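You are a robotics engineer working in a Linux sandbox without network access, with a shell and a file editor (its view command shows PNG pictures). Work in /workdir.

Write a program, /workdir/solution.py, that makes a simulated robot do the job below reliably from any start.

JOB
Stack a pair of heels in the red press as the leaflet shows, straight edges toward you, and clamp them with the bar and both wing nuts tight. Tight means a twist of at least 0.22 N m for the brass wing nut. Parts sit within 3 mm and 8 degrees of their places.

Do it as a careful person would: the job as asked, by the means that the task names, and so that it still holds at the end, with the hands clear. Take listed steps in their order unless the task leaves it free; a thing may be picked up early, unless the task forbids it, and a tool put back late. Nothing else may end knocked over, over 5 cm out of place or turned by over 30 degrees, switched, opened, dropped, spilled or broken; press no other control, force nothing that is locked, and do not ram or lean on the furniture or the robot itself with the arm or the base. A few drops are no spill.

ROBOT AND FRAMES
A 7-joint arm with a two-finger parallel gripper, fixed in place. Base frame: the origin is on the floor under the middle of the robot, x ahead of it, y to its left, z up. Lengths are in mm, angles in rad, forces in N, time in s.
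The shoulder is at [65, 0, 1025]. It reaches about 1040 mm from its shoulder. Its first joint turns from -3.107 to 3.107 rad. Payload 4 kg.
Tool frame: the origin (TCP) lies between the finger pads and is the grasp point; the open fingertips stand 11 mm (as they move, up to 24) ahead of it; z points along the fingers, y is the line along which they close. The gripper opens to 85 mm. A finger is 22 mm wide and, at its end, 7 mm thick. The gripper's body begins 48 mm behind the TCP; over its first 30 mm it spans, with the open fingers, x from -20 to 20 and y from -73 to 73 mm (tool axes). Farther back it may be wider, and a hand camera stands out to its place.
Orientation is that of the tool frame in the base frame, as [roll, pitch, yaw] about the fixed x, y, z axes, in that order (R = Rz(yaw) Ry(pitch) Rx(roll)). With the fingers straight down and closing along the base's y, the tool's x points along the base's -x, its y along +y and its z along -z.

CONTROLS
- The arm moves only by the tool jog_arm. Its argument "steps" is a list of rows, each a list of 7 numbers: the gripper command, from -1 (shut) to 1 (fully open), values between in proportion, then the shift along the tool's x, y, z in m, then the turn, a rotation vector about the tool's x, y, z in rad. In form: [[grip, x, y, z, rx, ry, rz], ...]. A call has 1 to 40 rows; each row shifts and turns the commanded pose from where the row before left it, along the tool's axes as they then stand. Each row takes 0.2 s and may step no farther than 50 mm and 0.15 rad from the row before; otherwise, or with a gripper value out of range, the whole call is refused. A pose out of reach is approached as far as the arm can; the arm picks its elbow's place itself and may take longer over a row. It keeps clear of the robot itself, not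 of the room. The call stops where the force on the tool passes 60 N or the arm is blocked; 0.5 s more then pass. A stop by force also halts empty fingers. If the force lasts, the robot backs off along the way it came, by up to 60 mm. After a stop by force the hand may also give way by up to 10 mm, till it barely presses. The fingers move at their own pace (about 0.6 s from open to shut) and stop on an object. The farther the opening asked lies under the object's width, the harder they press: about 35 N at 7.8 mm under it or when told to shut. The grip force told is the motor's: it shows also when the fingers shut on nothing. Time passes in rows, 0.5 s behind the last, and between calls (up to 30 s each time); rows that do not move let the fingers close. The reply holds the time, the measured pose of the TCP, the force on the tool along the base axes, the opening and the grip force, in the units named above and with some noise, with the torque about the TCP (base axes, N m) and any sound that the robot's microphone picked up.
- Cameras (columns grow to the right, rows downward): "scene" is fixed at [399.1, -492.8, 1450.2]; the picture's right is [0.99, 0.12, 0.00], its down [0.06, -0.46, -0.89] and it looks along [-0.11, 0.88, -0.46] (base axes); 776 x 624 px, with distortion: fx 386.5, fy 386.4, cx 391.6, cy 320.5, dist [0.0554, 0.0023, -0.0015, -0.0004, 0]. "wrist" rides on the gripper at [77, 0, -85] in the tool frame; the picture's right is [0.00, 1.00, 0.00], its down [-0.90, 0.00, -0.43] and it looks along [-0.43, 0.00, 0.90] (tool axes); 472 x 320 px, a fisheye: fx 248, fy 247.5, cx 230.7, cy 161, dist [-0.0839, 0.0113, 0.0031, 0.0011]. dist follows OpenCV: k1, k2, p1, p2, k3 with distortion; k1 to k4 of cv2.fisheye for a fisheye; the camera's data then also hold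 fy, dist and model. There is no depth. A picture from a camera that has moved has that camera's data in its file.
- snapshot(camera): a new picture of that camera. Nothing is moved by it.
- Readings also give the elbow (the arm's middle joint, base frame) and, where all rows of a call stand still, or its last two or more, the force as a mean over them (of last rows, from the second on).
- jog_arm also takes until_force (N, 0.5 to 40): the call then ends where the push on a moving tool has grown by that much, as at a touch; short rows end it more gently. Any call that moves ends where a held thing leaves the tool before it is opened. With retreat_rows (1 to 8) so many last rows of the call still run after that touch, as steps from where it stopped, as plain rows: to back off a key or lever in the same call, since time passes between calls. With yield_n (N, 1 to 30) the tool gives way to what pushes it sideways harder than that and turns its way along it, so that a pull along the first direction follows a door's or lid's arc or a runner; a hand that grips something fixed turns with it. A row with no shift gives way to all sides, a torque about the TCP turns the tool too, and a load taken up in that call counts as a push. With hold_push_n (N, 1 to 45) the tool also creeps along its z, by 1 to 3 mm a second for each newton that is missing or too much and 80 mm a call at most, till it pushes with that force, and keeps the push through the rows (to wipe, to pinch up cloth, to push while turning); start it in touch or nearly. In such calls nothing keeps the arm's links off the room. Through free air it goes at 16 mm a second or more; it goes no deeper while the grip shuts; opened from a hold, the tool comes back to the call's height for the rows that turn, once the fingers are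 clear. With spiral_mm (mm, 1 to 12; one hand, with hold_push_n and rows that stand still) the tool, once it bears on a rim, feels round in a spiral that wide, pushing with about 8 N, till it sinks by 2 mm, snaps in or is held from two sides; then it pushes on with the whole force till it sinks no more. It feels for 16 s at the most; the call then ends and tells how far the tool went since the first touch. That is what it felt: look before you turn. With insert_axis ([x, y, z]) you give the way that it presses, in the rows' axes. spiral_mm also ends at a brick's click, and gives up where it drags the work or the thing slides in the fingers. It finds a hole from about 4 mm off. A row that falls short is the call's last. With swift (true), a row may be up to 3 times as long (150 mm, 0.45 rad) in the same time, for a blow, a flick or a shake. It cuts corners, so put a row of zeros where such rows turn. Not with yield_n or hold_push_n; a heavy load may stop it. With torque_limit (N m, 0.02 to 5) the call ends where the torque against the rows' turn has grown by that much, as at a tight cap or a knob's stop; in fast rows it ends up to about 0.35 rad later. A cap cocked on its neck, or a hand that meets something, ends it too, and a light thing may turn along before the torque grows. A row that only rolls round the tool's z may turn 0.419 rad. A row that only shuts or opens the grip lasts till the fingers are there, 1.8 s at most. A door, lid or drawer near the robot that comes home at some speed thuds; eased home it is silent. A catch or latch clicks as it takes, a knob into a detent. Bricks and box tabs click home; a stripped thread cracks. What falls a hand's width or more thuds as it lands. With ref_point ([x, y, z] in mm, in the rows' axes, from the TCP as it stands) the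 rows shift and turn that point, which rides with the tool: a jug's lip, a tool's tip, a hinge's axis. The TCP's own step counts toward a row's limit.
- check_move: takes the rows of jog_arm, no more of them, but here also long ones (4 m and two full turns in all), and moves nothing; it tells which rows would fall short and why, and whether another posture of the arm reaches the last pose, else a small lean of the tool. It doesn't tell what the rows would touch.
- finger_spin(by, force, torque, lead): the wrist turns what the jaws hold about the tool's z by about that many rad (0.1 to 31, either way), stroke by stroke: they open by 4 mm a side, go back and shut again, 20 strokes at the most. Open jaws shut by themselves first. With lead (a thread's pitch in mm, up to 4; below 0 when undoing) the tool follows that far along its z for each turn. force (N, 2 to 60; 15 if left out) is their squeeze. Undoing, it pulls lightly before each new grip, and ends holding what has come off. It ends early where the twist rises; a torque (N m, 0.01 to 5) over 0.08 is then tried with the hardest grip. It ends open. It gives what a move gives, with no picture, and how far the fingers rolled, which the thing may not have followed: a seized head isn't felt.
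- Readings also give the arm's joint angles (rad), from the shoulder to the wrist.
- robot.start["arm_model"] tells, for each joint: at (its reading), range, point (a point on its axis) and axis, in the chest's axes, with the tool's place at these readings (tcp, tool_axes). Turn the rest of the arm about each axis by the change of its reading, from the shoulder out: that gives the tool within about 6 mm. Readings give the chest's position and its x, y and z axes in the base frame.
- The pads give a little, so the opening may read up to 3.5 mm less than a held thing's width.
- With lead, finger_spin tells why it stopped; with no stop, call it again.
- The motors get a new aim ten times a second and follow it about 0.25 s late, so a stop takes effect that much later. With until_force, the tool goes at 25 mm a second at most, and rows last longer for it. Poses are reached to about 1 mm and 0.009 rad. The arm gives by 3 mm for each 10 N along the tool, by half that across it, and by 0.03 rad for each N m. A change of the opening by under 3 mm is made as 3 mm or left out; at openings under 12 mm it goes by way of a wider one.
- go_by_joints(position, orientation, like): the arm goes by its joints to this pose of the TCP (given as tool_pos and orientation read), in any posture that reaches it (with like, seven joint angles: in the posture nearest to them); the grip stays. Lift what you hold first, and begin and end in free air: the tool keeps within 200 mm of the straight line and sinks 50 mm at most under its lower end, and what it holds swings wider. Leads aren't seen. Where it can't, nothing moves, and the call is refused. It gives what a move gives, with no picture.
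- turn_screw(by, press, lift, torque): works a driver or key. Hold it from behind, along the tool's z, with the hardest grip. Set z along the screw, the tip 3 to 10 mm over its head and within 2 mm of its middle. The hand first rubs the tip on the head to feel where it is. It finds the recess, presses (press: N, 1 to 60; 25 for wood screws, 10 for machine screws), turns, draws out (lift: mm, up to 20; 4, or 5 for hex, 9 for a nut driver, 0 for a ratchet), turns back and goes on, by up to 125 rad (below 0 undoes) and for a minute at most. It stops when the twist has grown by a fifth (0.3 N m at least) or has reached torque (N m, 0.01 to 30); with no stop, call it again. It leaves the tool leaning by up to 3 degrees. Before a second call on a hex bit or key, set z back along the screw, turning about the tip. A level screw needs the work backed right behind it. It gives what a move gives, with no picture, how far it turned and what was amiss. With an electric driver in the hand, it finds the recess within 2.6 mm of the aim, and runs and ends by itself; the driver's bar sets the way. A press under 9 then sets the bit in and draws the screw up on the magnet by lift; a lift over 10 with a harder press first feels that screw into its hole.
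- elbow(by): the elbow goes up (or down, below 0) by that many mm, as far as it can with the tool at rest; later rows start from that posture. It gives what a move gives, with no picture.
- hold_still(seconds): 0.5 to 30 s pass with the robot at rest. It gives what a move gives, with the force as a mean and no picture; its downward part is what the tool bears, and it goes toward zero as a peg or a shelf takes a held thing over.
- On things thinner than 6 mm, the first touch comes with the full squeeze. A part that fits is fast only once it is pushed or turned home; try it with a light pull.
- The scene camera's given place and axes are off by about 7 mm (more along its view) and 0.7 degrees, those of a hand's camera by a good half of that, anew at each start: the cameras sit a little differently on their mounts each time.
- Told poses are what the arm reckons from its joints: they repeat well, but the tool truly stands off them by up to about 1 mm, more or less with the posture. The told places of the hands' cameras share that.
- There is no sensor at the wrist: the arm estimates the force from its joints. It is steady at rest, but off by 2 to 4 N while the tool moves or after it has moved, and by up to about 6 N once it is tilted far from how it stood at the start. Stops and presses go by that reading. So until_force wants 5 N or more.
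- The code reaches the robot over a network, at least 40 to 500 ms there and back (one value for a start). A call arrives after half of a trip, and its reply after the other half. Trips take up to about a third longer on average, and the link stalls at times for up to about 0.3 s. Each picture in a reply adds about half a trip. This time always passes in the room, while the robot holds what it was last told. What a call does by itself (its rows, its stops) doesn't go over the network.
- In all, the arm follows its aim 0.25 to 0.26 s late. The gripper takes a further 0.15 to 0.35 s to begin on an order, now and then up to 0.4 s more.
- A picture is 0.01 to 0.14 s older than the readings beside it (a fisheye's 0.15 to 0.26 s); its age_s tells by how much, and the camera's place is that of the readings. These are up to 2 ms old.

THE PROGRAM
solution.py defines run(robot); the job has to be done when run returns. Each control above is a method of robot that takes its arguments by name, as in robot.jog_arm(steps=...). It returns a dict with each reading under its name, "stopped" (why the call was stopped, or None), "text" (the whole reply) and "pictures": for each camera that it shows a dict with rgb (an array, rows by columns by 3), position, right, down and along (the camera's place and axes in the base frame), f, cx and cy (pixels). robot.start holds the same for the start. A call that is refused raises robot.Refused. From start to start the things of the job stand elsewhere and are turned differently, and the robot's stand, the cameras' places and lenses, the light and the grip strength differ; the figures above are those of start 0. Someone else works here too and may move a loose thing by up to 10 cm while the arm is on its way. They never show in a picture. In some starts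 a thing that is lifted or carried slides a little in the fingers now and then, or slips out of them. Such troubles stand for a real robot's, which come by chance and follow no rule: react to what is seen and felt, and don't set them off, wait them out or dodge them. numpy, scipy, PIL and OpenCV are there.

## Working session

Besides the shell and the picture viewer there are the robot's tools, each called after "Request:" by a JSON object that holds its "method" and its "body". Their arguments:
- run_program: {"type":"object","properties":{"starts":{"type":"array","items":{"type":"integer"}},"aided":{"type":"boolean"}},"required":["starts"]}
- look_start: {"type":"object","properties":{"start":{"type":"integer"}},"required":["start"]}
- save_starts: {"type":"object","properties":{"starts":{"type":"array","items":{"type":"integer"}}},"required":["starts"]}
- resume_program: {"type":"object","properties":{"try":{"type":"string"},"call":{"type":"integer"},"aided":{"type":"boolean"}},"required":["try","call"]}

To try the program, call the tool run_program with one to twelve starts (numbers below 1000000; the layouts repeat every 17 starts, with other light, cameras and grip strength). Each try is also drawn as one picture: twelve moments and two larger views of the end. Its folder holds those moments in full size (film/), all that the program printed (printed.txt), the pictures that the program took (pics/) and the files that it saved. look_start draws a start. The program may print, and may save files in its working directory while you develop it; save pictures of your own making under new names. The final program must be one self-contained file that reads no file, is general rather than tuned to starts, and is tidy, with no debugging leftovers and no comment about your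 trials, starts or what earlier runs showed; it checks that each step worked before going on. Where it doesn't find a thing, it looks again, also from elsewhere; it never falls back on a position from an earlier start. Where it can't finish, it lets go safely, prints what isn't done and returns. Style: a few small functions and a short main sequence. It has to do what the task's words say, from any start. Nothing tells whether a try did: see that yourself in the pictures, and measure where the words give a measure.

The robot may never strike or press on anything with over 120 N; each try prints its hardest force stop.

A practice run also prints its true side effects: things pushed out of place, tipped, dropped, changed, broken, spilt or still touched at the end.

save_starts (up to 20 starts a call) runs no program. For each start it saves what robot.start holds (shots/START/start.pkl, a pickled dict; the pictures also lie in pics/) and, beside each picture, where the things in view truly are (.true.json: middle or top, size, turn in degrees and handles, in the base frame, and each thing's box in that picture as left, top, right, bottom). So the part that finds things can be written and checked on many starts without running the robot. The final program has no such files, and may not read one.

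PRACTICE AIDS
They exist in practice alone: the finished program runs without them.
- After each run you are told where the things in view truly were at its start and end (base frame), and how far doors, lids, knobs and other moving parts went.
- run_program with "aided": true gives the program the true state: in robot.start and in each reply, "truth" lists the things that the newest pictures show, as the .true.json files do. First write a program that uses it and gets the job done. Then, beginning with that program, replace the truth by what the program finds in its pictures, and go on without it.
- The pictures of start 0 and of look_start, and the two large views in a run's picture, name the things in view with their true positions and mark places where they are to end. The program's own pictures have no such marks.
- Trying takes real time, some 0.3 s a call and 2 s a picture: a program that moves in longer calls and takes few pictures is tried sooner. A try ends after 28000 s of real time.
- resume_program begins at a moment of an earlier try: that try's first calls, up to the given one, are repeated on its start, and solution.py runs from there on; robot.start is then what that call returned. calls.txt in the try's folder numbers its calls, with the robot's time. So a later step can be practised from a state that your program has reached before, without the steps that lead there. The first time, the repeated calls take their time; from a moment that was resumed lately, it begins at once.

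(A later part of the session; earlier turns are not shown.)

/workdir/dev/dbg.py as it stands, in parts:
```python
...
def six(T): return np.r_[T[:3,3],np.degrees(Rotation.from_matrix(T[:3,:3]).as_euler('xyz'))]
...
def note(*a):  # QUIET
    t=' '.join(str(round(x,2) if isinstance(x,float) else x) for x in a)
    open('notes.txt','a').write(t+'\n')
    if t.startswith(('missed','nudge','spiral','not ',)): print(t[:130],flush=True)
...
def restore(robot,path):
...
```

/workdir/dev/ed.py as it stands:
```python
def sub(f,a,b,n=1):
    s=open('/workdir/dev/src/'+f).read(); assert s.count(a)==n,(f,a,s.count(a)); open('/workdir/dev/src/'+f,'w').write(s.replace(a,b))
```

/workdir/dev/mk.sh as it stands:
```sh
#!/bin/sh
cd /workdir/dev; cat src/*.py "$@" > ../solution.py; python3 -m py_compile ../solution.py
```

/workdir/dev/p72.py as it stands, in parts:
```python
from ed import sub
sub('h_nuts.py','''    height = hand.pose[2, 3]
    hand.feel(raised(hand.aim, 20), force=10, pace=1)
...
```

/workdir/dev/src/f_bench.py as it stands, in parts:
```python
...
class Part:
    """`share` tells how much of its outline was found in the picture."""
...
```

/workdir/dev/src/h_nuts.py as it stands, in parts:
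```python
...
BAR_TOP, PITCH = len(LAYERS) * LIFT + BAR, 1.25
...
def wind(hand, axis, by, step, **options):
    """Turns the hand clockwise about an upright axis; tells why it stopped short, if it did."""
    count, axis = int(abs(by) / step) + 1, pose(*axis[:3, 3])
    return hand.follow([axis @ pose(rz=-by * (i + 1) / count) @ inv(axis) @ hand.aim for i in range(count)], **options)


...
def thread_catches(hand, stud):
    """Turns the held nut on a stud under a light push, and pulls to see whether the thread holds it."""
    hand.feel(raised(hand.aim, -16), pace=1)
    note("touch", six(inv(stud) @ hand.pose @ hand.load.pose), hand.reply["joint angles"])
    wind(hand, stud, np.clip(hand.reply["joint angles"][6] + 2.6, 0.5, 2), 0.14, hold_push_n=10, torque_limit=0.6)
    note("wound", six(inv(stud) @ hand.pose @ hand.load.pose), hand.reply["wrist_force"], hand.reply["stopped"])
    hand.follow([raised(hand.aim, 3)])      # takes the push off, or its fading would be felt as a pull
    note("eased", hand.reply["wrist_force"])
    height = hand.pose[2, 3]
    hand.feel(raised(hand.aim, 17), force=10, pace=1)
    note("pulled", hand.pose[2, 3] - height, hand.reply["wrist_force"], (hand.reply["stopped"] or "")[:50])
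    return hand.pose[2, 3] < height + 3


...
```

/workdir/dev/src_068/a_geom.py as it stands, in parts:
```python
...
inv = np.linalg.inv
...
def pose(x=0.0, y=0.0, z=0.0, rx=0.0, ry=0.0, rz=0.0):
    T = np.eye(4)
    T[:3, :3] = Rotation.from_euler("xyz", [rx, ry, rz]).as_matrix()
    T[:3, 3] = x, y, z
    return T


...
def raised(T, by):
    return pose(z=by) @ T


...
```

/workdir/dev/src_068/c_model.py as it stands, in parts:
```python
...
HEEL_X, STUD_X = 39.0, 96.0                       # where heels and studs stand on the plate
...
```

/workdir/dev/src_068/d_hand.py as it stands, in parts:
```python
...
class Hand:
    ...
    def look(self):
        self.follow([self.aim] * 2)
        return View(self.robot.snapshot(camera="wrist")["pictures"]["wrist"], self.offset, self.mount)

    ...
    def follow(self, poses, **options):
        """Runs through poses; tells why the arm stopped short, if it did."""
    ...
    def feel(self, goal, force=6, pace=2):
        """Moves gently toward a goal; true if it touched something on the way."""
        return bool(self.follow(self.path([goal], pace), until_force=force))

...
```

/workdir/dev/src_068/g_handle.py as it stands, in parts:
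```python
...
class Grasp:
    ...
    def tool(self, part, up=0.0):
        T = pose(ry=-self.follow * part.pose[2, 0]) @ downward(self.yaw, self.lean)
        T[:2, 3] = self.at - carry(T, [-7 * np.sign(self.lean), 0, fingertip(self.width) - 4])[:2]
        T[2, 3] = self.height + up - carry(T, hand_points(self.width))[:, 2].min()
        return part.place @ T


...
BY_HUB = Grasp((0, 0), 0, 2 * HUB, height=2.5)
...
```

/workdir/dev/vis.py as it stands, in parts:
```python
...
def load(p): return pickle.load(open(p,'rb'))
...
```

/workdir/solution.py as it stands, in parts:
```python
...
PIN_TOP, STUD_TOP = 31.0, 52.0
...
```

Request:
{"method": "resume_program", "body": {"try": "068_start1043", "call": 457}}

```text
start 1043: the program crashed; ended at 902 s after 6 calls; force stops 0; side effects: heel nut0 is still touched; picture: runs/070_start1043/film.png
truly, at the start (base frame, mm): cream heel lift middle [305.0, 466.0, 744.0], turned -79.0 degrees; cream heel lift middle [542.0, 152.0, 744.0], turned -67.0 degrees; orange heel lift middle [463.0, 89.0, 744.0], turned -97.0 degrees; orange heel lift middle [193.0, 587.0, 744.0], turned -7.0 degrees; brown heel lift middle [222.0, 416.0, 744.0], turned 50.0 degrees; brown heel lift middle [686.0, 144.0, 744.0], turned -26.0 degrees; black top piece middle [626.0, 273.0, 744.0], turned -134.0 degrees; black top piece middle [354.0, 594.0, 744.0], turned 86.0 degrees; press bar middle [348.0, 214.0, 746.0], turned -66.0 degrees; brass wing nut middle [476.0, 421.0, 748.0], turned 83.0 degrees; brass wing nut middle [532.0, 337.0, 748.0], turned 134.0 degrees; red lasting pin middle [32.0, 595.0, 764.0], turned -45.0 degrees; red lasting pin middle [57.0, 619.0, 764.0], turned -45.0 degrees; red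 lasting pin middle [9.0, 617.0, 764.0], turned -45.0 degrees; red lasting pin middle [34.0, 642.0, 764.0], turned -45.0 degrees; red lasting pin middle [-13.0, 640.0, 764.0], turned -45.0 degrees
truly, at the end (base frame, mm): cream heel lift middle [463.0, 273.0, 756.0], turned -45.0 degrees; cream heel lift middle [408.0, 328.0, 756.0], turned -45.0 degrees; orange heel lift middle [407.0, 328.0, 764.0], turned -45.0 degrees; orange heel lift middle [462.0, 273.0, 764.0], turned -45.0 degrees; brown heel lift middle [462.0, 272.0, 772.0], turned -45.0 degrees; brown heel lift middle [406.0, 328.0, 772.0], turned -45.0 degrees; black top piece middle [406.0, 328.0, 780.0], turned -45.0 degrees; black top piece middle [461.0, 271.0, 780.0], turned -44.0 degrees; press bar middle [434.0, 299.0, 790.0], turned 135.0 degrees; brass wing nut middle [503.0, 230.0, 833.0], turned -22.0 degrees; brass wing nut middle [366.0, 367.0, 807.0], turned 166.0 degrees; heel leaflet middle [627.0, 493.0, 873.0], turned -45.0 degrees
force [-1.6, -4.9, 11.8] [ 3.49 -3.52  5.65 -0.38 -0.23 86.39]
eased [-1.0, -4.0, 5.1]
pulled 13.700000000000045 None
Traceback (most recent call last):
  File "solution.py", line 1447, in run
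    stud=line_up(hand,bench,turned_to(hand,seat,1),STUD_TOP)
  File "solution.py", line 1104, in line_up
    held = see_load(hand, view)
  File "solution.py", line 1091, in see_load
    raise Trouble(f"the {load.kind} part is not seen well in the fingers")
<run_path>.Trouble: the nut part is not seen well in the fingers
```

Request:
{"method": "resume_program", "body": {"try": "068_start1043", "call": 460}}

```text
start 1043: the program ran to its end; ended at 1180 s after 129 calls; force stops 0; side effects: none; picture: runs/071_start1043/film.png
truly, at the start (base frame, mm): cream heel lift middle [305.0, 466.0, 744.0], turned -79.0 degrees; cream heel lift middle [542.0, 152.0, 744.0], turned -67.0 degrees; orange heel lift middle [463.0, 89.0, 744.0], turned -97.0 degrees; orange heel lift middle [193.0, 587.0, 744.0], turned -7.0 degrees; brown heel lift middle [222.0, 416.0, 744.0], turned 50.0 degrees; brown heel lift middle [686.0, 144.0, 744.0], turned -26.0 degrees; black top piece middle [626.0, 273.0, 744.0], turned -134.0 degrees; black top piece middle [354.0, 594.0, 744.0], turned 86.0 degrees; press bar middle [348.0, 214.0, 746.0], turned -66.0 degrees; brass wing nut middle [476.0, 421.0, 748.0], turned 83.0 degrees; brass wing nut middle [532.0, 337.0, 748.0], turned 134.0 degrees; red lasting pin middle [32.0, 595.0, 764.0], turned -45.0 degrees; red lasting pin middle [57.0, 619.0, 764.0], turned -45.0 degrees; red lasting pin middle [9.0, 617.0, 764.0], turned -45.0 degrees; red lasting pin middle [34.0, 642.0, 764.0], turned -45.0 degrees; red lasting pin middle [-13.0, 640.0, 764.0], turned -45.0 degrees
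truly, at the end (base frame, mm): cream heel lift middle [463.0, 273.0, 756.0], turned -45.0 degrees; cream heel lift middle [408.0, 328.0, 756.0], turned -45.0 degrees; orange heel lift middle [407.0, 328.0, 764.0], turned -45.0 degrees; orange heel lift middle [462.0, 273.0, 764.0], turned -45.0 degrees; brown heel lift middle [462.0, 272.0, 772.0], turned -45.0 degrees; brown heel lift middle [406.0, 328.0, 772.0], turned -45.0 degrees; black top piece middle [406.0, 328.0, 780.0], turned -45.0 degrees; black top piece middle [461.0, 271.0, 780.0], turned -44.0 degrees; press bar middle [434.0, 299.0, 790.0], turned 135.0 degrees; brass wing nut middle [501.0, 231.0, 806.0], turned 44.0 degrees; brass wing nut middle [366.0, 367.0, 807.0], turned 166.0 degrees; heel leaflet middle [627.0, 493.0, 873.0], turned -45.0 degrees
not there nut
nut 1 0.28 [ 96.03  -0.37  49.48   0.    -0.   112.95] 942.3
shift nut yaw 1.57 w 38 lean 0 [109.22  -4.31] [180.   5.] 4 25
not there nut
shift nut yaw 1.57 w 38 lean 0 [92.99 -0.19] [180.   5.] 4 25
near nut 0.88 [ 1.12 -2.32  9.95 -1.3  -5.59 -1.87]
took nut level 0.0 gap 38.0 38 at [ 97.  -2.  63.   7.  -9. 106.] 982.7
near nut 0.87 [ 0.31  0.23  0.01  0.    0.   -0.41]
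took nut level 0.08 gap 16.8 17.0 at [180.   8.  -2.   0.   0. 114.] 1011.4
 load 0.76 0.77 [0.52 0.17 0.04] [ 0.62  0.18 -0.07  0.04  0.11 -0.26]
 line_up off [ 0.37 -0.12 22.49  0.04  0.12  0.01] lag [ 0.03 -0.06]
 load 0.72 0.72 [ 0.31  0.08 -0.04] [ 0.98  0.07 -0.88  0.06 -0.07 -0.36]
 line_up off [ 0.28 -0.34 14.62  0.08  0.19 -0.06] lag [ 0.13 -0.45]
touch [ 0.42 -0.2   8.02  0.08  0.19 -0.06] [0.478, 0.681, 0.0, 1.623, -0.005, 0.838, -1.25]
wound [  0.49  -0.21   3.13   0.41   0.13 -77.17] [-4.8, -0.8, 9.4] None
eased [-3.4, 0.1, 4.4]
pulled 0.1 [-2.7, 0.8, -3.5] stopped in row 8: the force on the tool changed by
nut 1 0.89 [ 95.91  -0.14  50.67   0.     0.   124.87] 1040.5
 turned 0.0 21.6 -0.08/17 -0.04/17 -0.02/16 -0.01/16 -0.06/16 -0.03/16 -0.14/16 -0.15/16 -0.06/16 -0.15/16 -0.13/16 -0.05/16
nut 1 0.9 [95.95 -0.08 43.67 -0.    0.   89.07] 1179.3
```

```bash
cd /workdir/dev; cat > e30.py <<'E'

def run(robot):
    hand,bench=restore(robot,'068_start1043/state_perched')
    stud=bench.press@pose(STUD_X,0,BAR_TOP); hand.opening=0
    held=inv(BY_HUB.tool(Part('nut',np.eye(4))))
    def show(n): print(n,six(inv(stud)@hand.pose@held),hand.reply['wrist_force'],hand.reply['torque'],hand.reply['joint angles'],hand.reply['stopped'])
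    show('start')
    if hand.reply['t']<885:
        by=np.clip(hand.reply["joint angles"][6] + 2.6, 0.5, 2)
        for i in range(4):
            wind(hand,stud,by/4,0.14,hold_push_n=10,torque_limit=0.6); show('wound')
    hand.follow([raised(hand.aim,3)]); h=hand.pose[2,3]
    hand.feel(raised(hand.aim,17),force=10,pace=1); show('pulled')
    hand.look()
E
./mk.sh dbg.py e30.py; cat ../runs/070_start1043/notes.txt; ls ../runs/070_start1043/pics
```

```text
 load 0.39 0.42 [ 2.49 -0.28  0.34] [ 2.32 -0.25  0.67 -0.08 -0.28  0.11]
516_wrist.json
516_wrist.png
```

Request:
{"method": "resume_program", "body": {"try": "068_start1043", "call": 456}}

```text
start 1043: the program ran to its end; ended at 896 s after 8 calls; force stops 0; side effects: heel nut0 is still touched; picture: runs/072_start1043/film.png
truly, at the start (base frame, mm): cream heel lift middle [305.0, 466.0, 744.0], turned -79.0 degrees; cream heel lift middle [542.0, 152.0, 744.0], turned -67.0 degrees; orange heel lift middle [463.0, 89.0, 744.0], turned -97.0 degrees; orange heel lift middle [193.0, 587.0, 744.0], turned -7.0 degrees; brown heel lift middle [222.0, 416.0, 744.0], turned 50.0 degrees; brown heel lift middle [686.0, 144.0, 744.0], turned -26.0 degrees; black top piece middle [626.0, 273.0, 744.0], turned -134.0 degrees; black top piece middle [354.0, 594.0, 744.0], turned 86.0 degrees; press bar middle [348.0, 214.0, 746.0], turned -66.0 degrees; brass wing nut middle [476.0, 421.0, 748.0], turned 83.0 degrees; brass wing nut middle [532.0, 337.0, 748.0], turned 134.0 degrees; red lasting pin middle [32.0, 595.0, 764.0], turned -45.0 degrees; red lasting pin middle [57.0, 619.0, 764.0], turned -45.0 degrees; red lasting pin middle [9.0, 617.0, 764.0], turned -45.0 degrees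; red lasting pin middle [34.0, 642.0, 764.0], turned -45.0 degrees; red lasting pin middle [-13.0, 640.0, 764.0], turned -45.0 degrees
truly, at the end (base frame, mm): cream heel lift middle [463.0, 273.0, 756.0], turned -45.0 degrees; cream heel lift middle [408.0, 328.0, 756.0], turned -45.0 degrees; orange heel lift middle [407.0, 328.0, 764.0], turned -45.0 degrees; orange heel lift middle [462.0, 273.0, 764.0], turned -45.0 degrees; brown heel lift middle [462.0, 272.0, 772.0], turned -45.0 degrees; brown heel lift middle [406.0, 328.0, 772.0], turned -45.0 degrees; black top piece middle [406.0, 328.0, 780.0], turned -45.0 degrees; black top piece middle [461.0, 271.0, 780.0], turned -44.0 degrees; press bar middle [434.0, 299.0, 790.0], turned 135.0 degrees; brass wing nut middle [500.0, 230.0, 830.0], turned -115.0 degrees; brass wing nut middle [366.0, 367.0, 807.0], turned 166.0 degrees; heel leaflet middle [627.0, 493.0, 873.0], turned -45.0 degrees
start [   0.93    0.24    8.25    0.09   -0.11 -179.88] [0.6, 0.1, -0.2] [0.03, 0.12, -0.03] [0.737, 0.703, 0.415, 1.63, -0.347, 0.883, -0.965] stopped in row 11: the force on the tool changed by as much as was asked; the commanded pose now lies on the row's line, as far along as the tool got
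wound [  2.7    0.31   7.05  -0.21   0.29 156.8 ] [0.7, -1.0, 9.4] [-0.32, -0.04, -0.09] [0.803, 0.723, 0.524, 1.637, -0.431, 0.895, -1.302] None
wound [  2.63  -1.02   5.55   0.09   0.4  133.48] [-0.5, -0.6, 9.0] [-0.19, -0.07, -0.2] [0.86, 0.75, 0.627, 1.637, -0.513, 0.93, -1.639] None
wound [  1.5   -1.32   5.55  -0.26  -0.11 110.11] [1.7, -0.9, 8.7] [0.04, 0.28, 0.01] [0.918, 0.77, 0.726, 1.653, -0.602, 0.949, -1.974] None
wound [ 0.35 -1.21  4.85 -0.32  0.   86.5 ] [-0.5, -0.2, 9.3] [-0.2, -0.01, -0.12] [0.972, 0.805, 0.826, 1.653, -0.679, 0.993, -2.327] None
pulled [-0.84 -2.7  18.45 -0.21  0.17 86.5 ] [0.0, 0.5, 0.1] [0.04, 0.06, -0.04] [0.981, 0.784, 0.84, 1.644, -0.658, 1.023, -2.342] None
```

Request:
{"method": "resume_program", "body": {"try": "068_start1043", "call": 457}}

```text
start 1043: the program ran to its end; ended at 894 s after 4 calls; force stops 0; side effects: heel nut0 is still touched; picture: runs/073_start1043/film.png
truly, at the start (base frame, mm): cream heel lift middle [305.0, 466.0, 744.0], turned -79.0 degrees; cream heel lift middle [542.0, 152.0, 744.0], turned -67.0 degrees; orange heel lift middle [463.0, 89.0, 744.0], turned -97.0 degrees; orange heel lift middle [193.0, 587.0, 744.0], turned -7.0 degrees; brown heel lift middle [222.0, 416.0, 744.0], turned 50.0 degrees; brown heel lift middle [686.0, 144.0, 744.0], turned -26.0 degrees; black top piece middle [626.0, 273.0, 744.0], turned -134.0 degrees; black top piece middle [354.0, 594.0, 744.0], turned 86.0 degrees; press bar middle [348.0, 214.0, 746.0], turned -66.0 degrees; brass wing nut middle [476.0, 421.0, 748.0], turned 83.0 degrees; brass wing nut middle [532.0, 337.0, 748.0], turned 134.0 degrees; red lasting pin middle [32.0, 595.0, 764.0], turned -45.0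 degrees; red lasting pin middle [57.0, 619.0, 764.0], turned -45.0 degrees; red lasting pin middle [9.0, 617.0, 764.0], turned -45.0 degrees; red lasting pin middle [34.0, 642.0, 764.0], turned -45.0 degrees; red lasting pin middle [-13.0, 640.0, 764.0], turned -45.0 degrees
truly, at the end (base frame, mm): cream heel lift middle [463.0, 273.0, 756.0], turned -45.0 degrees; cream heel lift middle [408.0, 328.0, 756.0], turned -45.0 degrees; orange heel lift middle [407.0, 328.0, 764.0], turned -45.0 degrees; orange heel lift middle [462.0, 273.0, 764.0], turned -45.0 degrees; brown heel lift middle [462.0, 272.0, 772.0], turned -45.0 degrees; brown heel lift middle [406.0, 328.0, 772.0], turned -45.0 degrees; black top piece middle [406.0, 328.0, 780.0], turned -45.0 degrees; black top piece middle [461.0, 271.0, 780.0], turned -44.0 degrees; press bar middle [434.0, 299.0, 790.0], turned 135.0 degrees; brass wing nut middle [500.0, 228.0, 830.0], turned -115.0 degrees; brass wing nut middle [366.0, 367.0, 807.0], turned 166.0 degrees; heel leaflet middle [627.0, 493.0, 873.0], turned -45.0 degrees
start [ 3.49 -3.52  5.65 -0.38 -0.23 86.39] [-1.6, -4.9, 11.8] [0.06, 0.26, 0.01] [0.969, 0.801, 0.827, 1.66, -0.679, 0.986, -2.32] None
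pulled [ 0.92 -1.53 19.35 -0.32 -0.23 86.33] [0.0, 0.7, -0.1] [-0.08, 0.0, -0.19] [0.981, 0.78, 0.841, 1.646, -0.66, 1.016, -2.34] None
```

```bash
cd /workdir/dev; cat > e30.py <<'E'

def run(robot):
    hand,bench=restore(robot,'068_start1043/state_perched')
    stud=bench.press@pose(STUD_X,0,BAR_TOP); hand.opening=0
    held=inv(BY_HUB.tool(Part('nut',np.eye(4))))
    def show(n): print(n,hand.reply['t'],six(inv(stud)@hand.pose@held),hand.reply['wrist_force'],hand.reply['stopped'])
    show('start')
    hand.follow([hand.aim]*2,hold_push_n=10,spiral_mm=3); show('spiral'); print(hand.reply['text'][-700:])
    by=np.clip(hand.reply["joint angles"][6] + 2.6, 0.5, 2)
    wind(hand,stud,by,0.14,hold_push_n=10,torque_limit=0.6); show('wound')
    hand.follow([raised(hand.aim,3)]); h=hand.pose[2,3]
    hand.feel(raised(hand.aim,17),force=10,pace=1); show('pulled')
E
./mk.sh dbg.py e30.py
```

```text
(no output)
```

Request:
{"method": "resume_program", "body": {"try": "068_start1043", "call": 456}}

```text
start 1043: the program ran to its end; ended at 902 s after 4 calls; force stops 0; side effects: heel nut0 is still touched; picture: runs/074_start1043/film.png
truly, at the start (base frame, mm): cream heel lift middle [305.0, 466.0, 744.0], turned -79.0 degrees; cream heel lift middle [542.0, 152.0, 744.0], turned -67.0 degrees; orange heel lift middle [463.0, 89.0, 744.0], turned -97.0 degrees; orange heel lift middle [193.0, 587.0, 744.0], turned -7.0 degrees; brown heel lift middle [222.0, 416.0, 744.0], turned 50.0 degrees; brown heel lift middle [686.0, 144.0, 744.0], turned -26.0 degrees; black top piece middle [626.0, 273.0, 744.0], turned -134.0 degrees; black top piece middle [354.0, 594.0, 744.0], turned 86.0 degrees; press bar middle [348.0, 214.0, 746.0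], turned -66.0 degrees; brass wing nut middle [476.0, 421.0, 748.0], turned 83.0 degrees; brass wing nut middle [532.0, 337.0, 748.0], turned 134.0 degrees; red lasting pin middle [32.0, 595.0, 764.0], turned -45.0 degrees; red lasting pin middle [57.0, 619.0, 764.0], turned -45.0 degrees; red lasting pin middle [9.0, 617.0, 764.0], turned -45.0 degrees; red lasting pin middle [34.0, 642.0, 764.0], turned -45.0 degrees; red lasting pin middle [-13.0, 640.0, 764.0], turned -45.0 degrees
truly, at the end (base frame, mm): cream heel lift middle [463.0, 273.0, 756.0], turned -45.0 degrees; cream heel lift middle [408.0, 328.0, 756.0], turned -45.0 degrees; orange heel lift middle [407.0, 328.0, 764.0], turned -45.0 degrees; orange heel lift middle [462.0, 273.0, 764.0], turned -45.0 degrees; brown heel lift middle [462.0, 272.0, 772.0], turned -45.0 degrees; brown heel lift middle [406.0, 328.0, 772.0], turned -45.0 degrees; black top piece middle [406.0, 328.0, 780.0], turned -45.0 degrees; black top piece middle [461.0, 271.0, 780.0], turned -44.0 degrees; press bar middle [434.0, 299.0, 790.0], turned 135.0 degrees; brass wing nut middle [501.0, 231.0, 813.0], turned -137.0 degrees; brass wing nut middle [366.0, 367.0, 807.0], turned 166.0 degrees; heel leaflet middle [627.0, 493.0, 873.0], turned -45.0 degrees
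start 883.6 [   0.93    0.24    8.25    0.09   -0.11 -179.88] [0.6, 0.1, -0.2] stopped in row 11: the force on the tool changed by as much as was asked; the commanded pose now lies on the row's line, as far along as the tool got
spiral 894.9 [  -0.95   -0.33    4.56   -0.78    0.4  -179.59] [1.7, 0.5, 1.2] stopped in row 2: it sank and bears again, or is held from two sides; the commanded pose is now the measured one
t: 894.9
tool_pos: [500.1, 231.3, 828.9]
orientation: [-3.128, -0.007, -0.775]
wrist_force: [1.7, 0.5, 1.2]
mean force: [0.0, -0.26, 7.62]
torque: [-0.01, 0.16, -0.03]
finger_gap: 16.8
finger_force: 21.6
joint angles: [0.74, 0.696, 0.408, 1.66, -0.347, 0.841, -0.963]
elbow: [264.9, 178.9, 1346.0]
joints allow a turn about the tool's z of: [2.618, -5.236]
the tool went since the first touch: [-2.3, 0.7, -3.7]
chest position: [-0.0, 0.0, 1024.7]
chest axes: [[1.0, 0.0, 0.0], [0.0, 1.0, 0.0], [0.0, 0.0, 1.0]]
stopped in row 2: it sank and bears again, or is held from two sides; the commanded pose is now the measured one
wound 898.0 [-0.23  0.52  3.65 -0.61  0.52 86.73] [-4.1, -3.0, 8.7] None
pulled 901.5 [-0.35  0.57  3.65 -0.49  0.57 86.62] [-2.0, -2.2, -2.6] stopped in row 8: the force on the tool changed by as much as was asked; the commanded pose now lies on the row's line, as far along as the tool got
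```

```bash
cd /workdir/dev; cat > p73.py <<'E'
from ed import sub
sub('h_nuts.py','''    wind(hand, stud, np.clip(hand.reply["joint angles"][6] + 2.6, 0.5, 2)''','''    if (inv(stud) @ hand.pose @ hand.load.pose)[2, 3] > STUD_TOP - BAR_TOP - 0.6:      # it stands on the tip
        hand.follow([hand.aim] * 2, hold_push_n=10, spiral_mm=3)
        note("felt", six(inv(stud) @ hand.pose @ hand.load.pose), hand.reply["finger_force"], (hand.reply["stopped"] or "")[:70])
    wind(hand, stud, np.clip(hand.reply["joint angles"][6] + 2.6, 0.5, 2)''')
E
PYTHONPATH=. python3 p73.py; ./mk.sh dbg.py; sed -i 's/> STUD_TOP - BAR_TOP - 0.6: /> -100: /' ../solution.py; grep -n -A3 "> -100" ../solution.py; python3 -m py_compile ../solution.py
```

```text
1232:    if (inv(stud) @ hand.pose @ hand.load.pose)[2, 3] > -100:      # it stands on the tip
1233-        hand.follow([hand.aim] * 2, hold_push_n=10, spiral_mm=3)
1234-        note("felt", six(inv(stud) @ hand.pose @ hand.load.pose), hand.reply["finger_force"], (hand.reply["stopped"] or "")[:70])
1235-    wind(hand, stud, np.clip(hand.reply["joint angles"][6] + 2.6, 0.5, 2), 0.14, hold_push_n=10, torque_limit=0.6)
```

Request:
{"method": "run_program", "body": {"starts": [1043,1048,1049,1050,1051,1052,1053,1054,1055,1056,1057,1058]}}

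```text
start 1043: the program ran to its end; ended at 1267 s after 671 calls; force stops 0; side effects: none; picture: runs/075_start1043/film.png
truly, at the start (base frame, mm): cream heel lift middle [305.0, 466.0, 744.0], turned -79.0 degrees; cream heel lift middle [542.0, 152.0, 744.0], turned -67.0 degrees; orange heel lift middle [463.0, 89.0, 744.0], turned -97.0 degrees; orange heel lift middle [193.0, 587.0, 744.0], turned -7.0 degrees; brown heel lift middle [222.0, 416.0, 744.0], turned 50.0 degrees; brown heel lift middle [686.0, 144.0, 744.0], turned -26.0 degrees; black top piece middle [626.0, 273.0, 744.0], turned -134.0 degrees; black top piece middle [354.0, 594.0, 744.0], turned 86.0 degrees; press bar middle [348.0, 214.0, 746.0], turned -66.0 degrees; brass wing nut middle [476.0, 421.0, 748.0], turned 83.0 degrees; brass wing nut middle [532.0, 337.0, 748.0], turned 134.0 degrees; red lasting pin middle [32.0, 595.0, 764.0], turned -45.0 degrees; red lasting pin middle [57.0, 619.0, 764.0], turned -45.0 degrees; red lasting pin middle [9.0, 617.0, 764.0], turned -45.0 degrees; red lasting pin middle [34.0, 642.0, 764.0], turned -45.0 degrees; red lasting pin middle [-13.0, 640.0, 764.0], turned -45.0 degrees
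truly, at the end (base frame, mm): cream heel lift middle [462.0, 273.0, 756.0], turned -44.0 degrees; cream heel lift middle [408.0, 329.0, 756.0], turned -45.0 degrees; orange heel lift middle [407.0, 328.0, 764.0], turned -45.0 degrees; orange heel lift middle [463.0, 272.0, 764.0], turned -45.0 degrees; brown heel lift middle [462.0, 272.0, 772.0], turned -45.0 degrees; brown heel lift middle [407.0, 328.0, 772.0], turned -45.0 degrees; black top piece middle [406.0, 327.0, 780.0], turned -45.0 degrees; black top piece middle [461.0, 271.0, 780.0], turned -45.0 degrees; press bar middle [433.0, 299.0, 790.0], turned 135.0 degrees; brass wing nut middle [501.0, 231.0, 806.0], turned -79.0 degrees; brass wing nut middle [366.0, 367.0, 806.0], turned 39.0 degrees; heel leaflet middle [627.0, 493.0, 873.0], turned -45.0 degrees
Done: both heels are stacked and clamped.

start 1048: the program ran to its end; ended at 2060 s after 1073 calls; force stops 1, the hardest at 60 N; side effects: none; picture: runs/075_start1048/film.png
truly, at the start (base frame, mm): cream heel lift middle [254.0, 713.0, 744.0], turned -106.0 degrees; cream heel lift middle [446.0, 181.0, 744.0], turned 146.0 degrees; orange heel lift middle [516.0, 307.0, 744.0], turned 53.0 degrees; orange heel lift middle [69.0, 602.0, 744.0], turned 2.0 degrees; brown heel lift middle [149.0, 487.0, 744.0], turned 48.0 degrees; brown heel lift middle [554.0, 213.0, 744.0], turned 55.0 degrees; black top piece middle [513.0, 456.0, 744.0], turned 54.0 degrees; black top piece middle [102.0, 757.0, 744.0], turned -36.0 degrees; press bar middle [310.0, 312.0, 746.0], turned 126.0 degrees; brass wing nut middle [226.0, 612.0, 748.0], turned -172.0 degrees; brass wing nut middle [357.0, 547.0, 748.0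], turned -3.0 degrees
truly, at the end (base frame, mm): cream heel lift middle [392.0, 415.0, 756.0], turned -45.0 degrees; cream heel lift middle [337.0, 470.0, 756.0], turned -45.0 degrees; orange heel lift middle [337.0, 470.0, 764.0], turned -45.0 degrees; orange heel lift middle [392.0, 414.0, 764.0], turned -45.0 degrees; brown heel lift middle [337.0, 469.0, 772.0], turned -45.0 degrees; brown heel lift middle [391.0, 413.0, 772.0], turned -45.0 degrees; black top piece middle [335.0, 469.0, 780.0], turned -45.0 degrees; black top piece middle [390.0, 413.0, 780.0], turned -45.0 degrees; press bar middle [362.0, 441.0, 790.0], turned -45.0 degrees; brass wing nut middle [295.0, 508.0, 806.0], turned -138.0 degrees; brass wing nut middle [431.0, 373.0, 806.0], turned -104.0 degrees; heel leaflet middle [556.0, 634.0, 873.0], turned -45.0 degrees
stack ('cream', -1): the part slipped out of the fingers
  call 66
stack ('cream', -1): the cream part is not in the fingers
  call 95
stack ('cream', -1): the cream part is not in the fingers
  call 124
not workable cream [-42.06  -0.63  21.39  -1.2   12.87  -1.67]
stack ('cream', -1): the cream part is not in the fingers
  call 156
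stack ('cream', -1): the cream part is not in the fingers
  call 186
stack ('cream', -1): the part slipped out of the fingers
  call 216
not there orange
stack ('brown', -1): the part slipped out of the fingers
  call 412
spiral
screw_on (-1,): the part slipped out of the fingers
  call 587
screw_on (1,): the nut part is not in the fingers
  call 736
Done: both heels are stacked and clamped.

start 1049: the program ran to its end; ended at 1598 s after 778 calls; force stops 0; side effects: none; picture: runs/075_start1049/film.png
truly, at the start (base frame, mm): cream heel lift middle [139.0, 480.0, 744.0], turned -141.0 degrees; cream heel lift middle [492.0, 251.0, 744.0], turned -177.0 degrees; orange heel lift middle [541.0, 159.0, 744.0], turned -51.0 degrees; orange heel lift middle [233.0, 698.0, 744.0], turned 43.0 degrees; brown heel lift middle [94.0, 582.0, 744.0], turned 143.0 degrees; brown heel lift middle [659.0, 296.0, 744.0], turned -45.0 degrees; black top piece middle [498.0, 463.0, 744.0], turned 5.0 degrees; black top piece middle [316.0, 656.0, 744.0], turned 171.0 degrees; press bar middle [259.0, 335.0, 746.0], turned 130.0 degrees; brass wing nut middle [279.0, 578.0, 748.0], turned -104.0 degrees; brass wing nut middle [321.0, 362.0, 748.0], turned 141.0 degrees
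truly, at the end (base frame, mm): cream heel lift middle [427.0, 380.0, 756.0], turned -45.0 degrees; cream heel lift middle [372.0, 434.0, 756.0], turned -45.0 degrees; orange heel lift middle [372.0, 435.0, 764.0], turned -45.0 degrees; orange heel lift middle [428.0, 379.0, 764.0], turned -45.0 degrees; brown heel lift middle [427.0, 378.0, 772.0], turned -44.0 degrees; brown heel lift middle [371.0, 434.0, 772.0], turned -45.0 degrees; black top piece middle [370.0, 434.0, 780.0], turned -45.0 degrees; black top piece middle [426.0, 378.0, 780.0], turned -45.0 degrees; press bar middle [398.0, 405.0, 790.0], turned -45.0 degrees; brass wing nut middle [466.0, 337.0, 806.0], turned 103.0 degrees; brass wing nut middle [330.0, 473.0, 806.0], turned -134.0 degrees; heel leaflet middle [589.0, 596.0, 873.0], turned -45.0 degrees
screw_on (-1,): the part slipped out of the fingers
  call 321
not there nut
screw_on (1,): the part slipped out of the fingers
  call 501
Done: both heels are stacked and clamped.

start 1050: the program ran to its end; ended at 1226 s after 683 calls; force stops 0; side effects: none; picture: runs/075_start1050/film.png
truly, at the start (base frame, mm): cream heel lift middle [539.0, 313.0, 744.0], turned 146.0 degrees; cream heel lift middle [441.0, -83.0, 744.0], turned 6.0 degrees; orange heel lift middle [618.0, -227.0, 744.0], turned 153.0 degrees; orange heel lift middle [369.0, 143.0, 744.0], turned 151.0 degrees; brown heel lift middle [347.0, 297.0, 744.0], turned 163.0 degrees; brown heel lift middle [636.0, 78.0, 744.0], turned -13.0 degrees; black top piece middle [580.0, -92.0, 744.0], turned 125.0 degrees; black top piece middle [437.0, 268.0, 744.0], turned 110.0 degrees; press bar middle [337.0, -107.0, 746.0], turned -86.0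 degrees; brass wing nut middle [592.0, 180.0, 748.0], turned -79.0 degrees; brass wing nut middle [418.0, 28.0, 748.0], turned -87.0 degrees; red lasting pin middle [443.0, 548.0, 764.0], turned -90.0 degrees; red lasting pin middle [478.0, 548.0, 764.0], turned -90.0 degrees; red lasting pin middle [443.0, 580.0, 764.0], turned -90.0 degrees; red lasting pin middle [478.0, 580.0, 764.0], turned -90.0 degrees; red lasting pin middle [443.0, 612.0, 764.0], turned -90.0 degrees
truly, at the end (base frame, mm): cream heel lift middle [520.0, 95.0, 756.0], turned -90.0 degrees; cream heel lift middle [521.0, 16.0, 756.0], turned -90.0 degrees; orange heel lift middle [520.0, 16.0, 764.0], turned -90.0 degrees; orange heel lift middle [520.0, 95.0, 764.0], turned -90.0 degrees; brown heel lift middle [520.0, 95.0, 772.0], turned -90.0 degrees; brown heel lift middle [519.0, 16.0, 772.0], turned -91.0 degrees; black top piece middle [518.0, 94.0, 780.0], turned -90.0 degrees; black top piece middle [519.0, 15.0, 780.0], turned -90.0 degrees; press bar middle [518.0, 55.0, 790.0], turned -90.0 degrees; brass wing nut middle [518.0, -41.0, 806.0], turned 35.0 degrees; brass wing nut middle [518.0, 151.0, 806.0], turned -155.0 degrees; heel leaflet middle [791.0, 63.0, 873.0], turned -92.0 degrees
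Done: both heels are stacked and clamped.

start 1051: the program ran to its end; ended at 1502 s after 796 calls; force stops 0; side effects: none; picture: runs/075_start1051/film.png
truly, at the start (base frame, mm): cream heel lift middle [212.0, 603.0, 744.0], turned 86.0 degrees; cream heel lift middle [613.0, 102.0, 744.0], turned -116.0 degrees; orange heel lift middle [498.0, 195.0, 744.0], turned 94.0 degrees; orange heel lift middle [250.0, 437.0, 744.0], turned 121.0 degrees; brown heel lift middle [421.0, 502.0, 744.0], turned -140.0 degrees; brown heel lift middle [644.0, 341.0, 744.0], turned -31.0 degrees; black top piece middle [697.0, 250.0, 744.0], turned -49.0 degrees; black top piece middle [351.0, 638.0, 744.0], turned -143.0 degrees; press bar middle [341.0, 278.0, 746.0], turned -45.0 degrees; brass wing nut middle [335.0, 370.0, 748.0], turned 101.0 degrees; brass wing nut middle [469.0, 115.0, 748.0], turned -51.0 degrees
truly, at the end (base frame, mm): cream heel lift middle [463.0, 344.0, 756.0], turned -45.0 degrees; cream heel lift middle [408.0, 399.0, 756.0], turned -45.0 degrees; orange heel lift middle [407.0, 399.0, 764.0], turned -45.0 degrees; orange heel lift middle [463.0, 344.0, 764.0], turned -45.0 degrees; brown heel lift middle [407.0, 399.0, 772.0], turned -45.0 degrees; brown heel lift middle [462.0, 344.0, 772.0], turned -45.0 degrees; black top piece middle [406.0, 397.0, 780.0], turned -45.0 degrees; black top piece middle [462.0, 342.0, 780.0], turned -45.0 degrees; press bar middle [434.0, 371.0, 790.0], turned -45.0 degrees; brass wing nut middle [501.0, 302.0, 806.0], turned 128.0 degrees; brass wing nut middle [365.0, 438.0, 806.0], turned 51.0 degrees; heel leaflet middle [639.0, 565.0, 873.0], turned -45.0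 degrees
stack ('orange', -1): the part slipped out of the fingers
  call 100
not workable black [-248.54  130.93   -0.07    0.      0.    -98.3 ]
screw_on (-1,): the part slipped out of the fingers
  call 329
not there nut
nudge nut [-72.98 -78.97   8.5   90.     4.27 154.51] [-33.54 -68.07  26.91 180.     0.   112.53] [-84.34 -89.14  26.91]
Done: both heels are stacked and clamped.

start 1052: the program ran to its end; ended at 1314 s after 727 calls; force stops 0; side effects: none; picture: runs/075_start1052/film.png
truly, at the start (base frame, mm): cream heel lift middle [324.0, 635.0, 744.0], turned -155.0 degrees; cream heel lift middle [463.0, 201.0, 744.0], turned -143.0 degrees; orange heel lift middle [510.0, 314.0, 744.0], turned -103.0 degrees; orange heel lift middle [230.0, 593.0, 744.0], turned -31.0 degrees; brown heel lift middle [273.0, 717.0, 744.0], turned 96.0 degrees; brown heel lift middle [524.0, 469.0, 744.0], turned -29.0 degrees; black top piece middle [613.0, 369.0, 744.0], turned 174.0 degrees; black top piece middle [361.0, 788.0, 744.0], turned -144.0 degrees; press bar middle [311.0, 351.0, 746.0], turned -28.0 degrees; brass wing nut middle [294.0, 490.0, 748.0], turned 144.0 degrees; brass wing nut middle [567.0, 255.0, 748.0], turned 88.0 degrees
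truly, at the end (base frame, mm): cream heel lift middle [428.0, 450.0, 756.0], turned -44.0 degrees; cream heel lift middle [372.0, 506.0, 756.0], turned -44.0 degrees; orange heel lift middle [372.0, 505.0, 764.0], turned -44.0 degrees; orange heel lift middle [427.0, 450.0, 764.0], turned -44.0 degrees; brown heel lift middle [427.0, 449.0, 772.0], turned -45.0 degrees; brown heel lift middle [371.0, 505.0, 772.0], turned -45.0 degrees; black top piece middle [370.0, 504.0, 780.0], turned -45.0 degrees; black top piece middle [426.0, 448.0, 780.0], turned -45.0 degrees; press bar middle [398.0, 476.0, 790.0], turned -45.0 degrees; brass wing nut middle [466.0, 408.0, 806.0], turned -57.0 degrees; brass wing nut middle [330.0, 544.0, 806.0], turned -142.0 degrees; heel leaflet middle [597.0, 631.0, 873.0], turned -42.0 degrees
screw_on (-1,): the arm did not get there (stopped in row 1: the held thing left the tool; the commanded pose is now the measured one)
  call 316
Done: both heels are stacked and clamped.

start 1053: the program ran to its end; ended at 1278 s after 713 calls; force stops 0; side effects: none; picture: runs/075_start1053/film.png
truly, at the start (base frame, mm): cream heel lift middle [410.0, 523.0, 744.0], turned 111.0 degrees; cream heel lift middle [481.0, 115.0, 744.0], turned -108.0 degrees; orange heel lift middle [576.0, 368.0, 744.0], turned 142.0 degrees; orange heel lift middle [239.0, 637.0, 744.0], turned -41.0 degrees; brown heel lift middle [136.0, 533.0, 744.0], turned -59.0 degrees; brown heel lift middle [691.0, 318.0, 744.0], turned 157.0 degrees; black top piece middle [572.0, 187.0, 744.0], turned 174.0 degrees; black top piece middle [217.0, 477.0, 744.0], turned 13.0 degrees; press bar middle [325.0, 298.0, 746.0],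 turned 104.0 degrees; brass wing nut middle [502.0, 301.0, 748.0], turned 11.0 degrees; brass wing nut middle [292.0, 538.0, 748.0], turned 100.0 degrees
truly, at the end (base frame, mm): cream heel lift middle [428.0, 380.0, 756.0], turned -45.0 degrees; cream heel lift middle [373.0, 435.0, 756.0], turned -45.0 degrees; orange heel lift middle [372.0, 434.0, 764.0], turned -45.0 degrees; orange heel lift middle [427.0, 380.0, 764.0], turned -45.0 degrees; brown heel lift middle [372.0, 434.0, 772.0], turned -45.0 degrees; brown heel lift middle [426.0, 379.0, 772.0], turned -45.0 degrees; black top piece middle [426.0, 379.0, 780.0], turned -45.0 degrees; black top piece middle [371.0, 433.0, 780.0], turned -45.0 degrees; press bar middle [398.0, 406.0, 790.0], turned -45.0 degrees; brass wing nut middle [330.0, 473.0, 806.0], turned 42.0 degrees; brass wing nut middle [466.0, 337.0, 806.0], turned 136.0 degrees; heel leaflet middle [552.0, 618.0, 873.0], turned -45.0 degrees
Done: both heels are stacked and clamped.

start 1054: the program ran to its end; ended at 1965 s after 938 calls; force stops 0; side effects: none; picture: runs/075_start1054/film.png
truly, at the start (base frame, mm): cream heel lift middle [359.0, 610.0, 744.0], turned 32.0 degrees; cream heel lift middle [689.0, 320.0, 744.0], turned -67.0 degrees; orange heel lift middle [581.0, 270.0, 744.0], turned 87.0 degrees; orange heel lift middle [206.0, 557.0, 744.0], turned -143.0 degrees; brown heel lift middle [290.0, 518.0, 744.0], turned 142.0 degrees; brown heel lift middle [491.0, 234.0, 744.0], turned -126.0 degrees; black top piece middle [554.0, 471.0, 744.0], turned 30.0 degrees; black top piece middle [165.0, 683.0, 744.0], turned 61.0 degrees; press bar middle [222.0, 402.0, 746.0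], turned 135.0 degrees; brass wing nut middle [218.0, 740.0, 748.0], turned 147.0 degrees; brass wing nut middle [345.0, 302.0, 748.0], turned 51.0 degrees
truly, at the end (base frame, mm): cream heel lift middle [408.0, 470.0, 756.0], turned -45.0 degrees; cream heel lift middle [462.0, 415.0, 756.0], turned -45.0 degrees; orange heel lift middle [407.0, 469.0, 764.0], turned -45.0 degrees; orange heel lift middle [463.0, 415.0, 764.0], turned -45.0 degrees; brown heel lift middle [406.0, 469.0, 772.0], turned -45.0 degrees; brown heel lift middle [462.0, 414.0, 772.0], turned -45.0 degrees; black top piece middle [406.0, 469.0, 780.0], turned -44.0 degrees; black top piece middle [461.0, 414.0, 780.0], turned -45.0 degrees; press bar middle [434.0, 441.0, 790.0], turned 135.0 degrees; brass wing nut middle [501.0, 373.0, 806.0], turned -78.0 degrees; brass wing nut middle [365.0, 508.0, 806.0], turned 45.0 degrees; heel leaflet middle [644.0, 628.0, 873.0], turned -46.0 degrees
stack ('cream', 1): the part slipped out of the fingers
  call 97
stack ('cream', 1): the part slipped out of the fingers
  call 126
stack ('brown', -1): the part slipped out of the fingers
  call 250
not workable brown [ 186.79 -104.89   -0.02    0.      0.    -81.14]
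stack ('black', 1): the part slipped out of the fingers
  call 386
screw_on (1,): the part slipped out of the fingers
  call 596
not there nut
Done: both heels are stacked and clamped.

start 1055: the program ran to its end; ended at 1424 s after 797 calls; force stops 0; side effects: none; picture: runs/075_start1055/film.png
truly, at the start (base frame, mm): cream heel lift middle [280.0, 457.0, 744.0], turned 15.0 degrees; cream heel lift middle [501.0, 158.0, 744.0], turned -153.0 degrees; orange heel lift middle [359.0, 328.0, 744.0], turned 46.0 degrees; orange heel lift middle [193.0, 548.0, 744.0], turned 84.0 degrees; brown heel lift middle [185.0, 397.0, 744.0], turned -105.0 degrees; brown heel lift middle [733.0, 232.0, 744.0], turned 29.0 degrees; black top piece middle [641.0, 289.0, 744.0], turned 154.0 degrees; black top piece middle [538.0, 415.0, 744.0], turned -8.0 degrees; press bar middle [299.0, 262.0, 746.0], turned -48.0 degrees; brass wing nut middle [368.0, 534.0, 748.0], turned -127.0 degrees; brass wing nut middle [540.0, 261.0, 748.0], turned 142.0 degrees
truly, at the end (base frame, mm): cream heel lift middle [407.0, 400.0, 756.0], turned -45.0 degrees; cream heel lift middle [463.0, 344.0, 756.0], turned -45.0 degrees; orange heel lift middle [407.0, 398.0, 764.0], turned -45.0 degrees; orange heel lift middle [463.0, 343.0, 764.0], turned -45.0 degrees; brown heel lift middle [407.0, 399.0, 772.0], turned -45.0 degrees; brown heel lift middle [462.0, 344.0, 772.0], turned -45.0 degrees; black top piece middle [406.0, 398.0, 780.0], turned -45.0 degrees; black top piece middle [461.0, 342.0, 780.0], turned -45.0 degrees; press bar middle [434.0, 370.0, 790.0], turned 135.0 degrees; brass wing nut middle [501.0, 302.0, 806.0], turned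 -73.0 degrees; brass wing nut middle [365.0, 438.0, 806.0], turned -133.0 degrees; heel leaflet middle [628.0, 566.0, 873.0], turned -46.0 degrees
stack ('black', -1): the part slipped out of the fingers
  call 232
not there black
screw_on (-1,): the part slipped out of the fingers
  call 351
screw_on (1,): the part slipped out of the fingers
  call 514
Done: both heels are stacked and clamped.

start 1056: the program ran to its end; ended at 1351 s after 749 calls; force stops 0; side effects: none; picture: runs/075_start1056/film.png
truly, at the start (base frame, mm): cream heel lift middle [374.0, 636.0, 744.0], turned 67.0 degrees; cream heel lift middle [420.0, 204.0, 744.0], turned -8.0 degrees; orange heel lift middle [640.0, 388.0, 744.0], turned -90.0 degrees; orange heel lift middle [214.0, 627.0, 744.0], turned 142.0 degrees; brown heel lift middle [279.0, 683.0, 744.0], turned -48.0 degrees; brown heel lift middle [509.0, 282.0, 744.0], turned 117.0 degrees; black top piece middle [567.0, 446.0, 744.0], turned -11.0 degrees; black top piece middle [106.0, 730.0, 744.0], turned 124.0 degrees; press bar middle [186.0, 514.0, 746.0], turned -43.0 degrees; brass wing nut middle [459.0, 398.0, 748.0], turned -62.0 degrees; brass wing nut middle [361.0, 337.0, 748.0], turned -80.0 degrees
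truly, at the end (base frame, mm): cream heel lift middle [393.0, 486.0, 756.0], turned -45.0 degrees; cream heel lift middle [337.0, 541.0, 756.0], turned -45.0 degrees; orange heel lift middle [392.0, 485.0, 764.0], turned -45.0 degrees; orange heel lift middle [336.0, 540.0, 764.0], turned -45.0 degrees; brown heel lift middle [391.0, 485.0, 772.0], turned -45.0 degrees; brown heel lift middle [336.0, 540.0, 772.0], turned -45.0 degrees; black top piece middle [335.0, 539.0, 780.0], turned -45.0 degrees; black top piece middle [391.0, 484.0, 780.0], turned -45.0 degrees; press bar middle [363.0, 512.0, 790.0], turned -45.0 degrees; brass wing nut middle [431.0, 443.0, 806.0], turned -66.0 degrees; brass wing nut middle [295.0, 579.0, 806.0], turned 46.0 degrees; heel leaflet middle [535.0, 706.0, 873.0], turned -42.0 degrees
not workable nut [ 127.8  -115.53    8.49   90.     11.31  -30.54]
not workable nut [ 127.65 -115.92    8.69   90.     11.12  -31.27]
not workable nut [179.73  47.51   8.48  90.    21.35 -36.25]
not workable nut [ 127.71 -115.69    8.49   90.     11.85  -30.22]
screw_on (-1,): the part slipped out of the fingers
  call 326
not workable nut [  -2.46 -133.5     2.62    1.96  -18.28   84.75]
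Done: both heels are stacked and clamped.

start 1057: the program ran to its end; ended at 1249 s after 711 calls; force stops 0; side effects: none; picture: runs/075_start1057/film.png
truly, at the start (base frame, mm): cream heel lift middle [216.0, 422.0, 744.0], turned 83.0 degrees; cream heel lift middle [547.0, 67.0, 744.0], turned -151.0 degrees; orange heel lift middle [668.0, 231.0, 744.0], turned -127.0 degrees; orange heel lift middle [306.0, 607.0, 744.0], turned -37.0 degrees; brown heel lift middle [140.0, 366.0, 744.0], turned 117.0 degrees; brown heel lift middle [505.0, 188.0, 744.0], turned -130.0 degrees; black top piece middle [574.0, 294.0, 744.0], turned -82.0 degrees; black top piece middle [152.0, 503.0, 744.0], turned -95.0 degrees; press bar middle [333.0, 240.0, 746.0], turned 157.0 degrees; brass wing nut middle [282.0, 492.0, 748.0], turned 149.0 degrees; brass wing nut middle [601.0, 145.0, 748.0], turned 36.0 degrees; red lasting pin middle [-4.0, 630.0, 764.0], turned -45.0 degrees; red lasting pin middle [21.0, 655.0, 764.0], turned -45.0 degrees
truly, at the end (base frame, mm): cream heel lift middle [428.0, 309.0, 756.0], turned -45.0 degrees; cream heel lift middle [373.0, 363.0, 756.0], turned -45.0 degrees; orange heel lift middle [428.0, 308.0, 764.0], turned -44.0 degrees; orange heel lift middle [371.0, 363.0, 764.0], turned -45.0 degrees; brown heel lift middle [427.0, 307.0, 772.0], turned -46.0 degrees; brown heel lift middle [372.0, 363.0, 772.0], turned -44.0 degrees; black top piece middle [370.0, 362.0, 780.0], turned -45.0 degrees; black top piece middle [426.0, 307.0, 780.0], turned -45.0 degrees; press bar middle [398.0, 335.0, 790.0], turned 135.0 degrees; brass wing nut middle [330.0, 402.0, 806.0], turned 45.0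 degrees; brass wing nut middle [466.0, 267.0, 806.0], turned -71.0 degrees; heel leaflet middle [592.0, 528.0, 873.0], turned -45.0 degrees
stack ('orange', -1): the part slipped out of the fingers
  call 101
Done: both heels are stacked and clamped.

start 1058: the program ran to its end; ended at 1311 s after 724 calls; force stops 0; side effects: none; picture: runs/075_start1058/film.png
truly, at the start (base frame, mm): cream heel lift middle [380.0, 525.0, 744.0], turned 105.0 degrees; cream heel lift middle [523.0, 77.0, 744.0], turned 95.0 degrees; orange heel lift middle [445.0, 144.0, 744.0], turned -84.0 degrees; orange heel lift middle [330.0, 643.0, 744.0], turned 55.0 degrees; brown heel lift middle [184.0, 367.0, 744.0], turned -63.0 degrees; brown heel lift middle [686.0, 228.0, 744.0], turned -160.0 degrees; black top piece middle [546.0, 219.0, 744.0], turned -115.0 degrees; black top piece middle [228.0, 442.0, 744.0], turned 24.0 degrees; press bar middle [292.0, 230.0, 746.0], turned -48.0 degrees; brass wing nut middle [620.0, 187.0, 748.0], turned -95.0 degrees; brass wing nut middle [373.0, 271.0, 748.0], turned -39.0 degrees
truly, at the end (base frame, mm): cream heel lift middle [373.0, 364.0, 756.0], turned -45.0 degrees; cream heel lift middle [427.0, 309.0, 756.0], turned -45.0 degrees; orange heel lift middle [372.0, 364.0, 764.0], turned -45.0 degrees; orange heel lift middle [427.0, 309.0, 764.0], turned -45.0 degrees; brown heel lift middle [372.0, 363.0, 772.0], turned -45.0 degrees; brown heel lift middle [427.0, 308.0, 772.0], turned -45.0 degrees; black top piece middle [371.0, 362.0, 780.0], turned -45.0 degrees; black top piece middle [426.0, 308.0, 780.0], turned -45.0 degrees; press bar middle [398.0, 335.0, 790.0], turned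 -45.0 degrees; brass wing nut middle [466.0, 267.0, 806.0], turned 110.0 degrees; brass wing nut middle [330.0, 402.0, 806.0], turned 42.0 degrees; heel leaflet middle [626.0, 507.0, 873.0], turned -45.0 degrees
Done: both heels are stacked and clamped.
```

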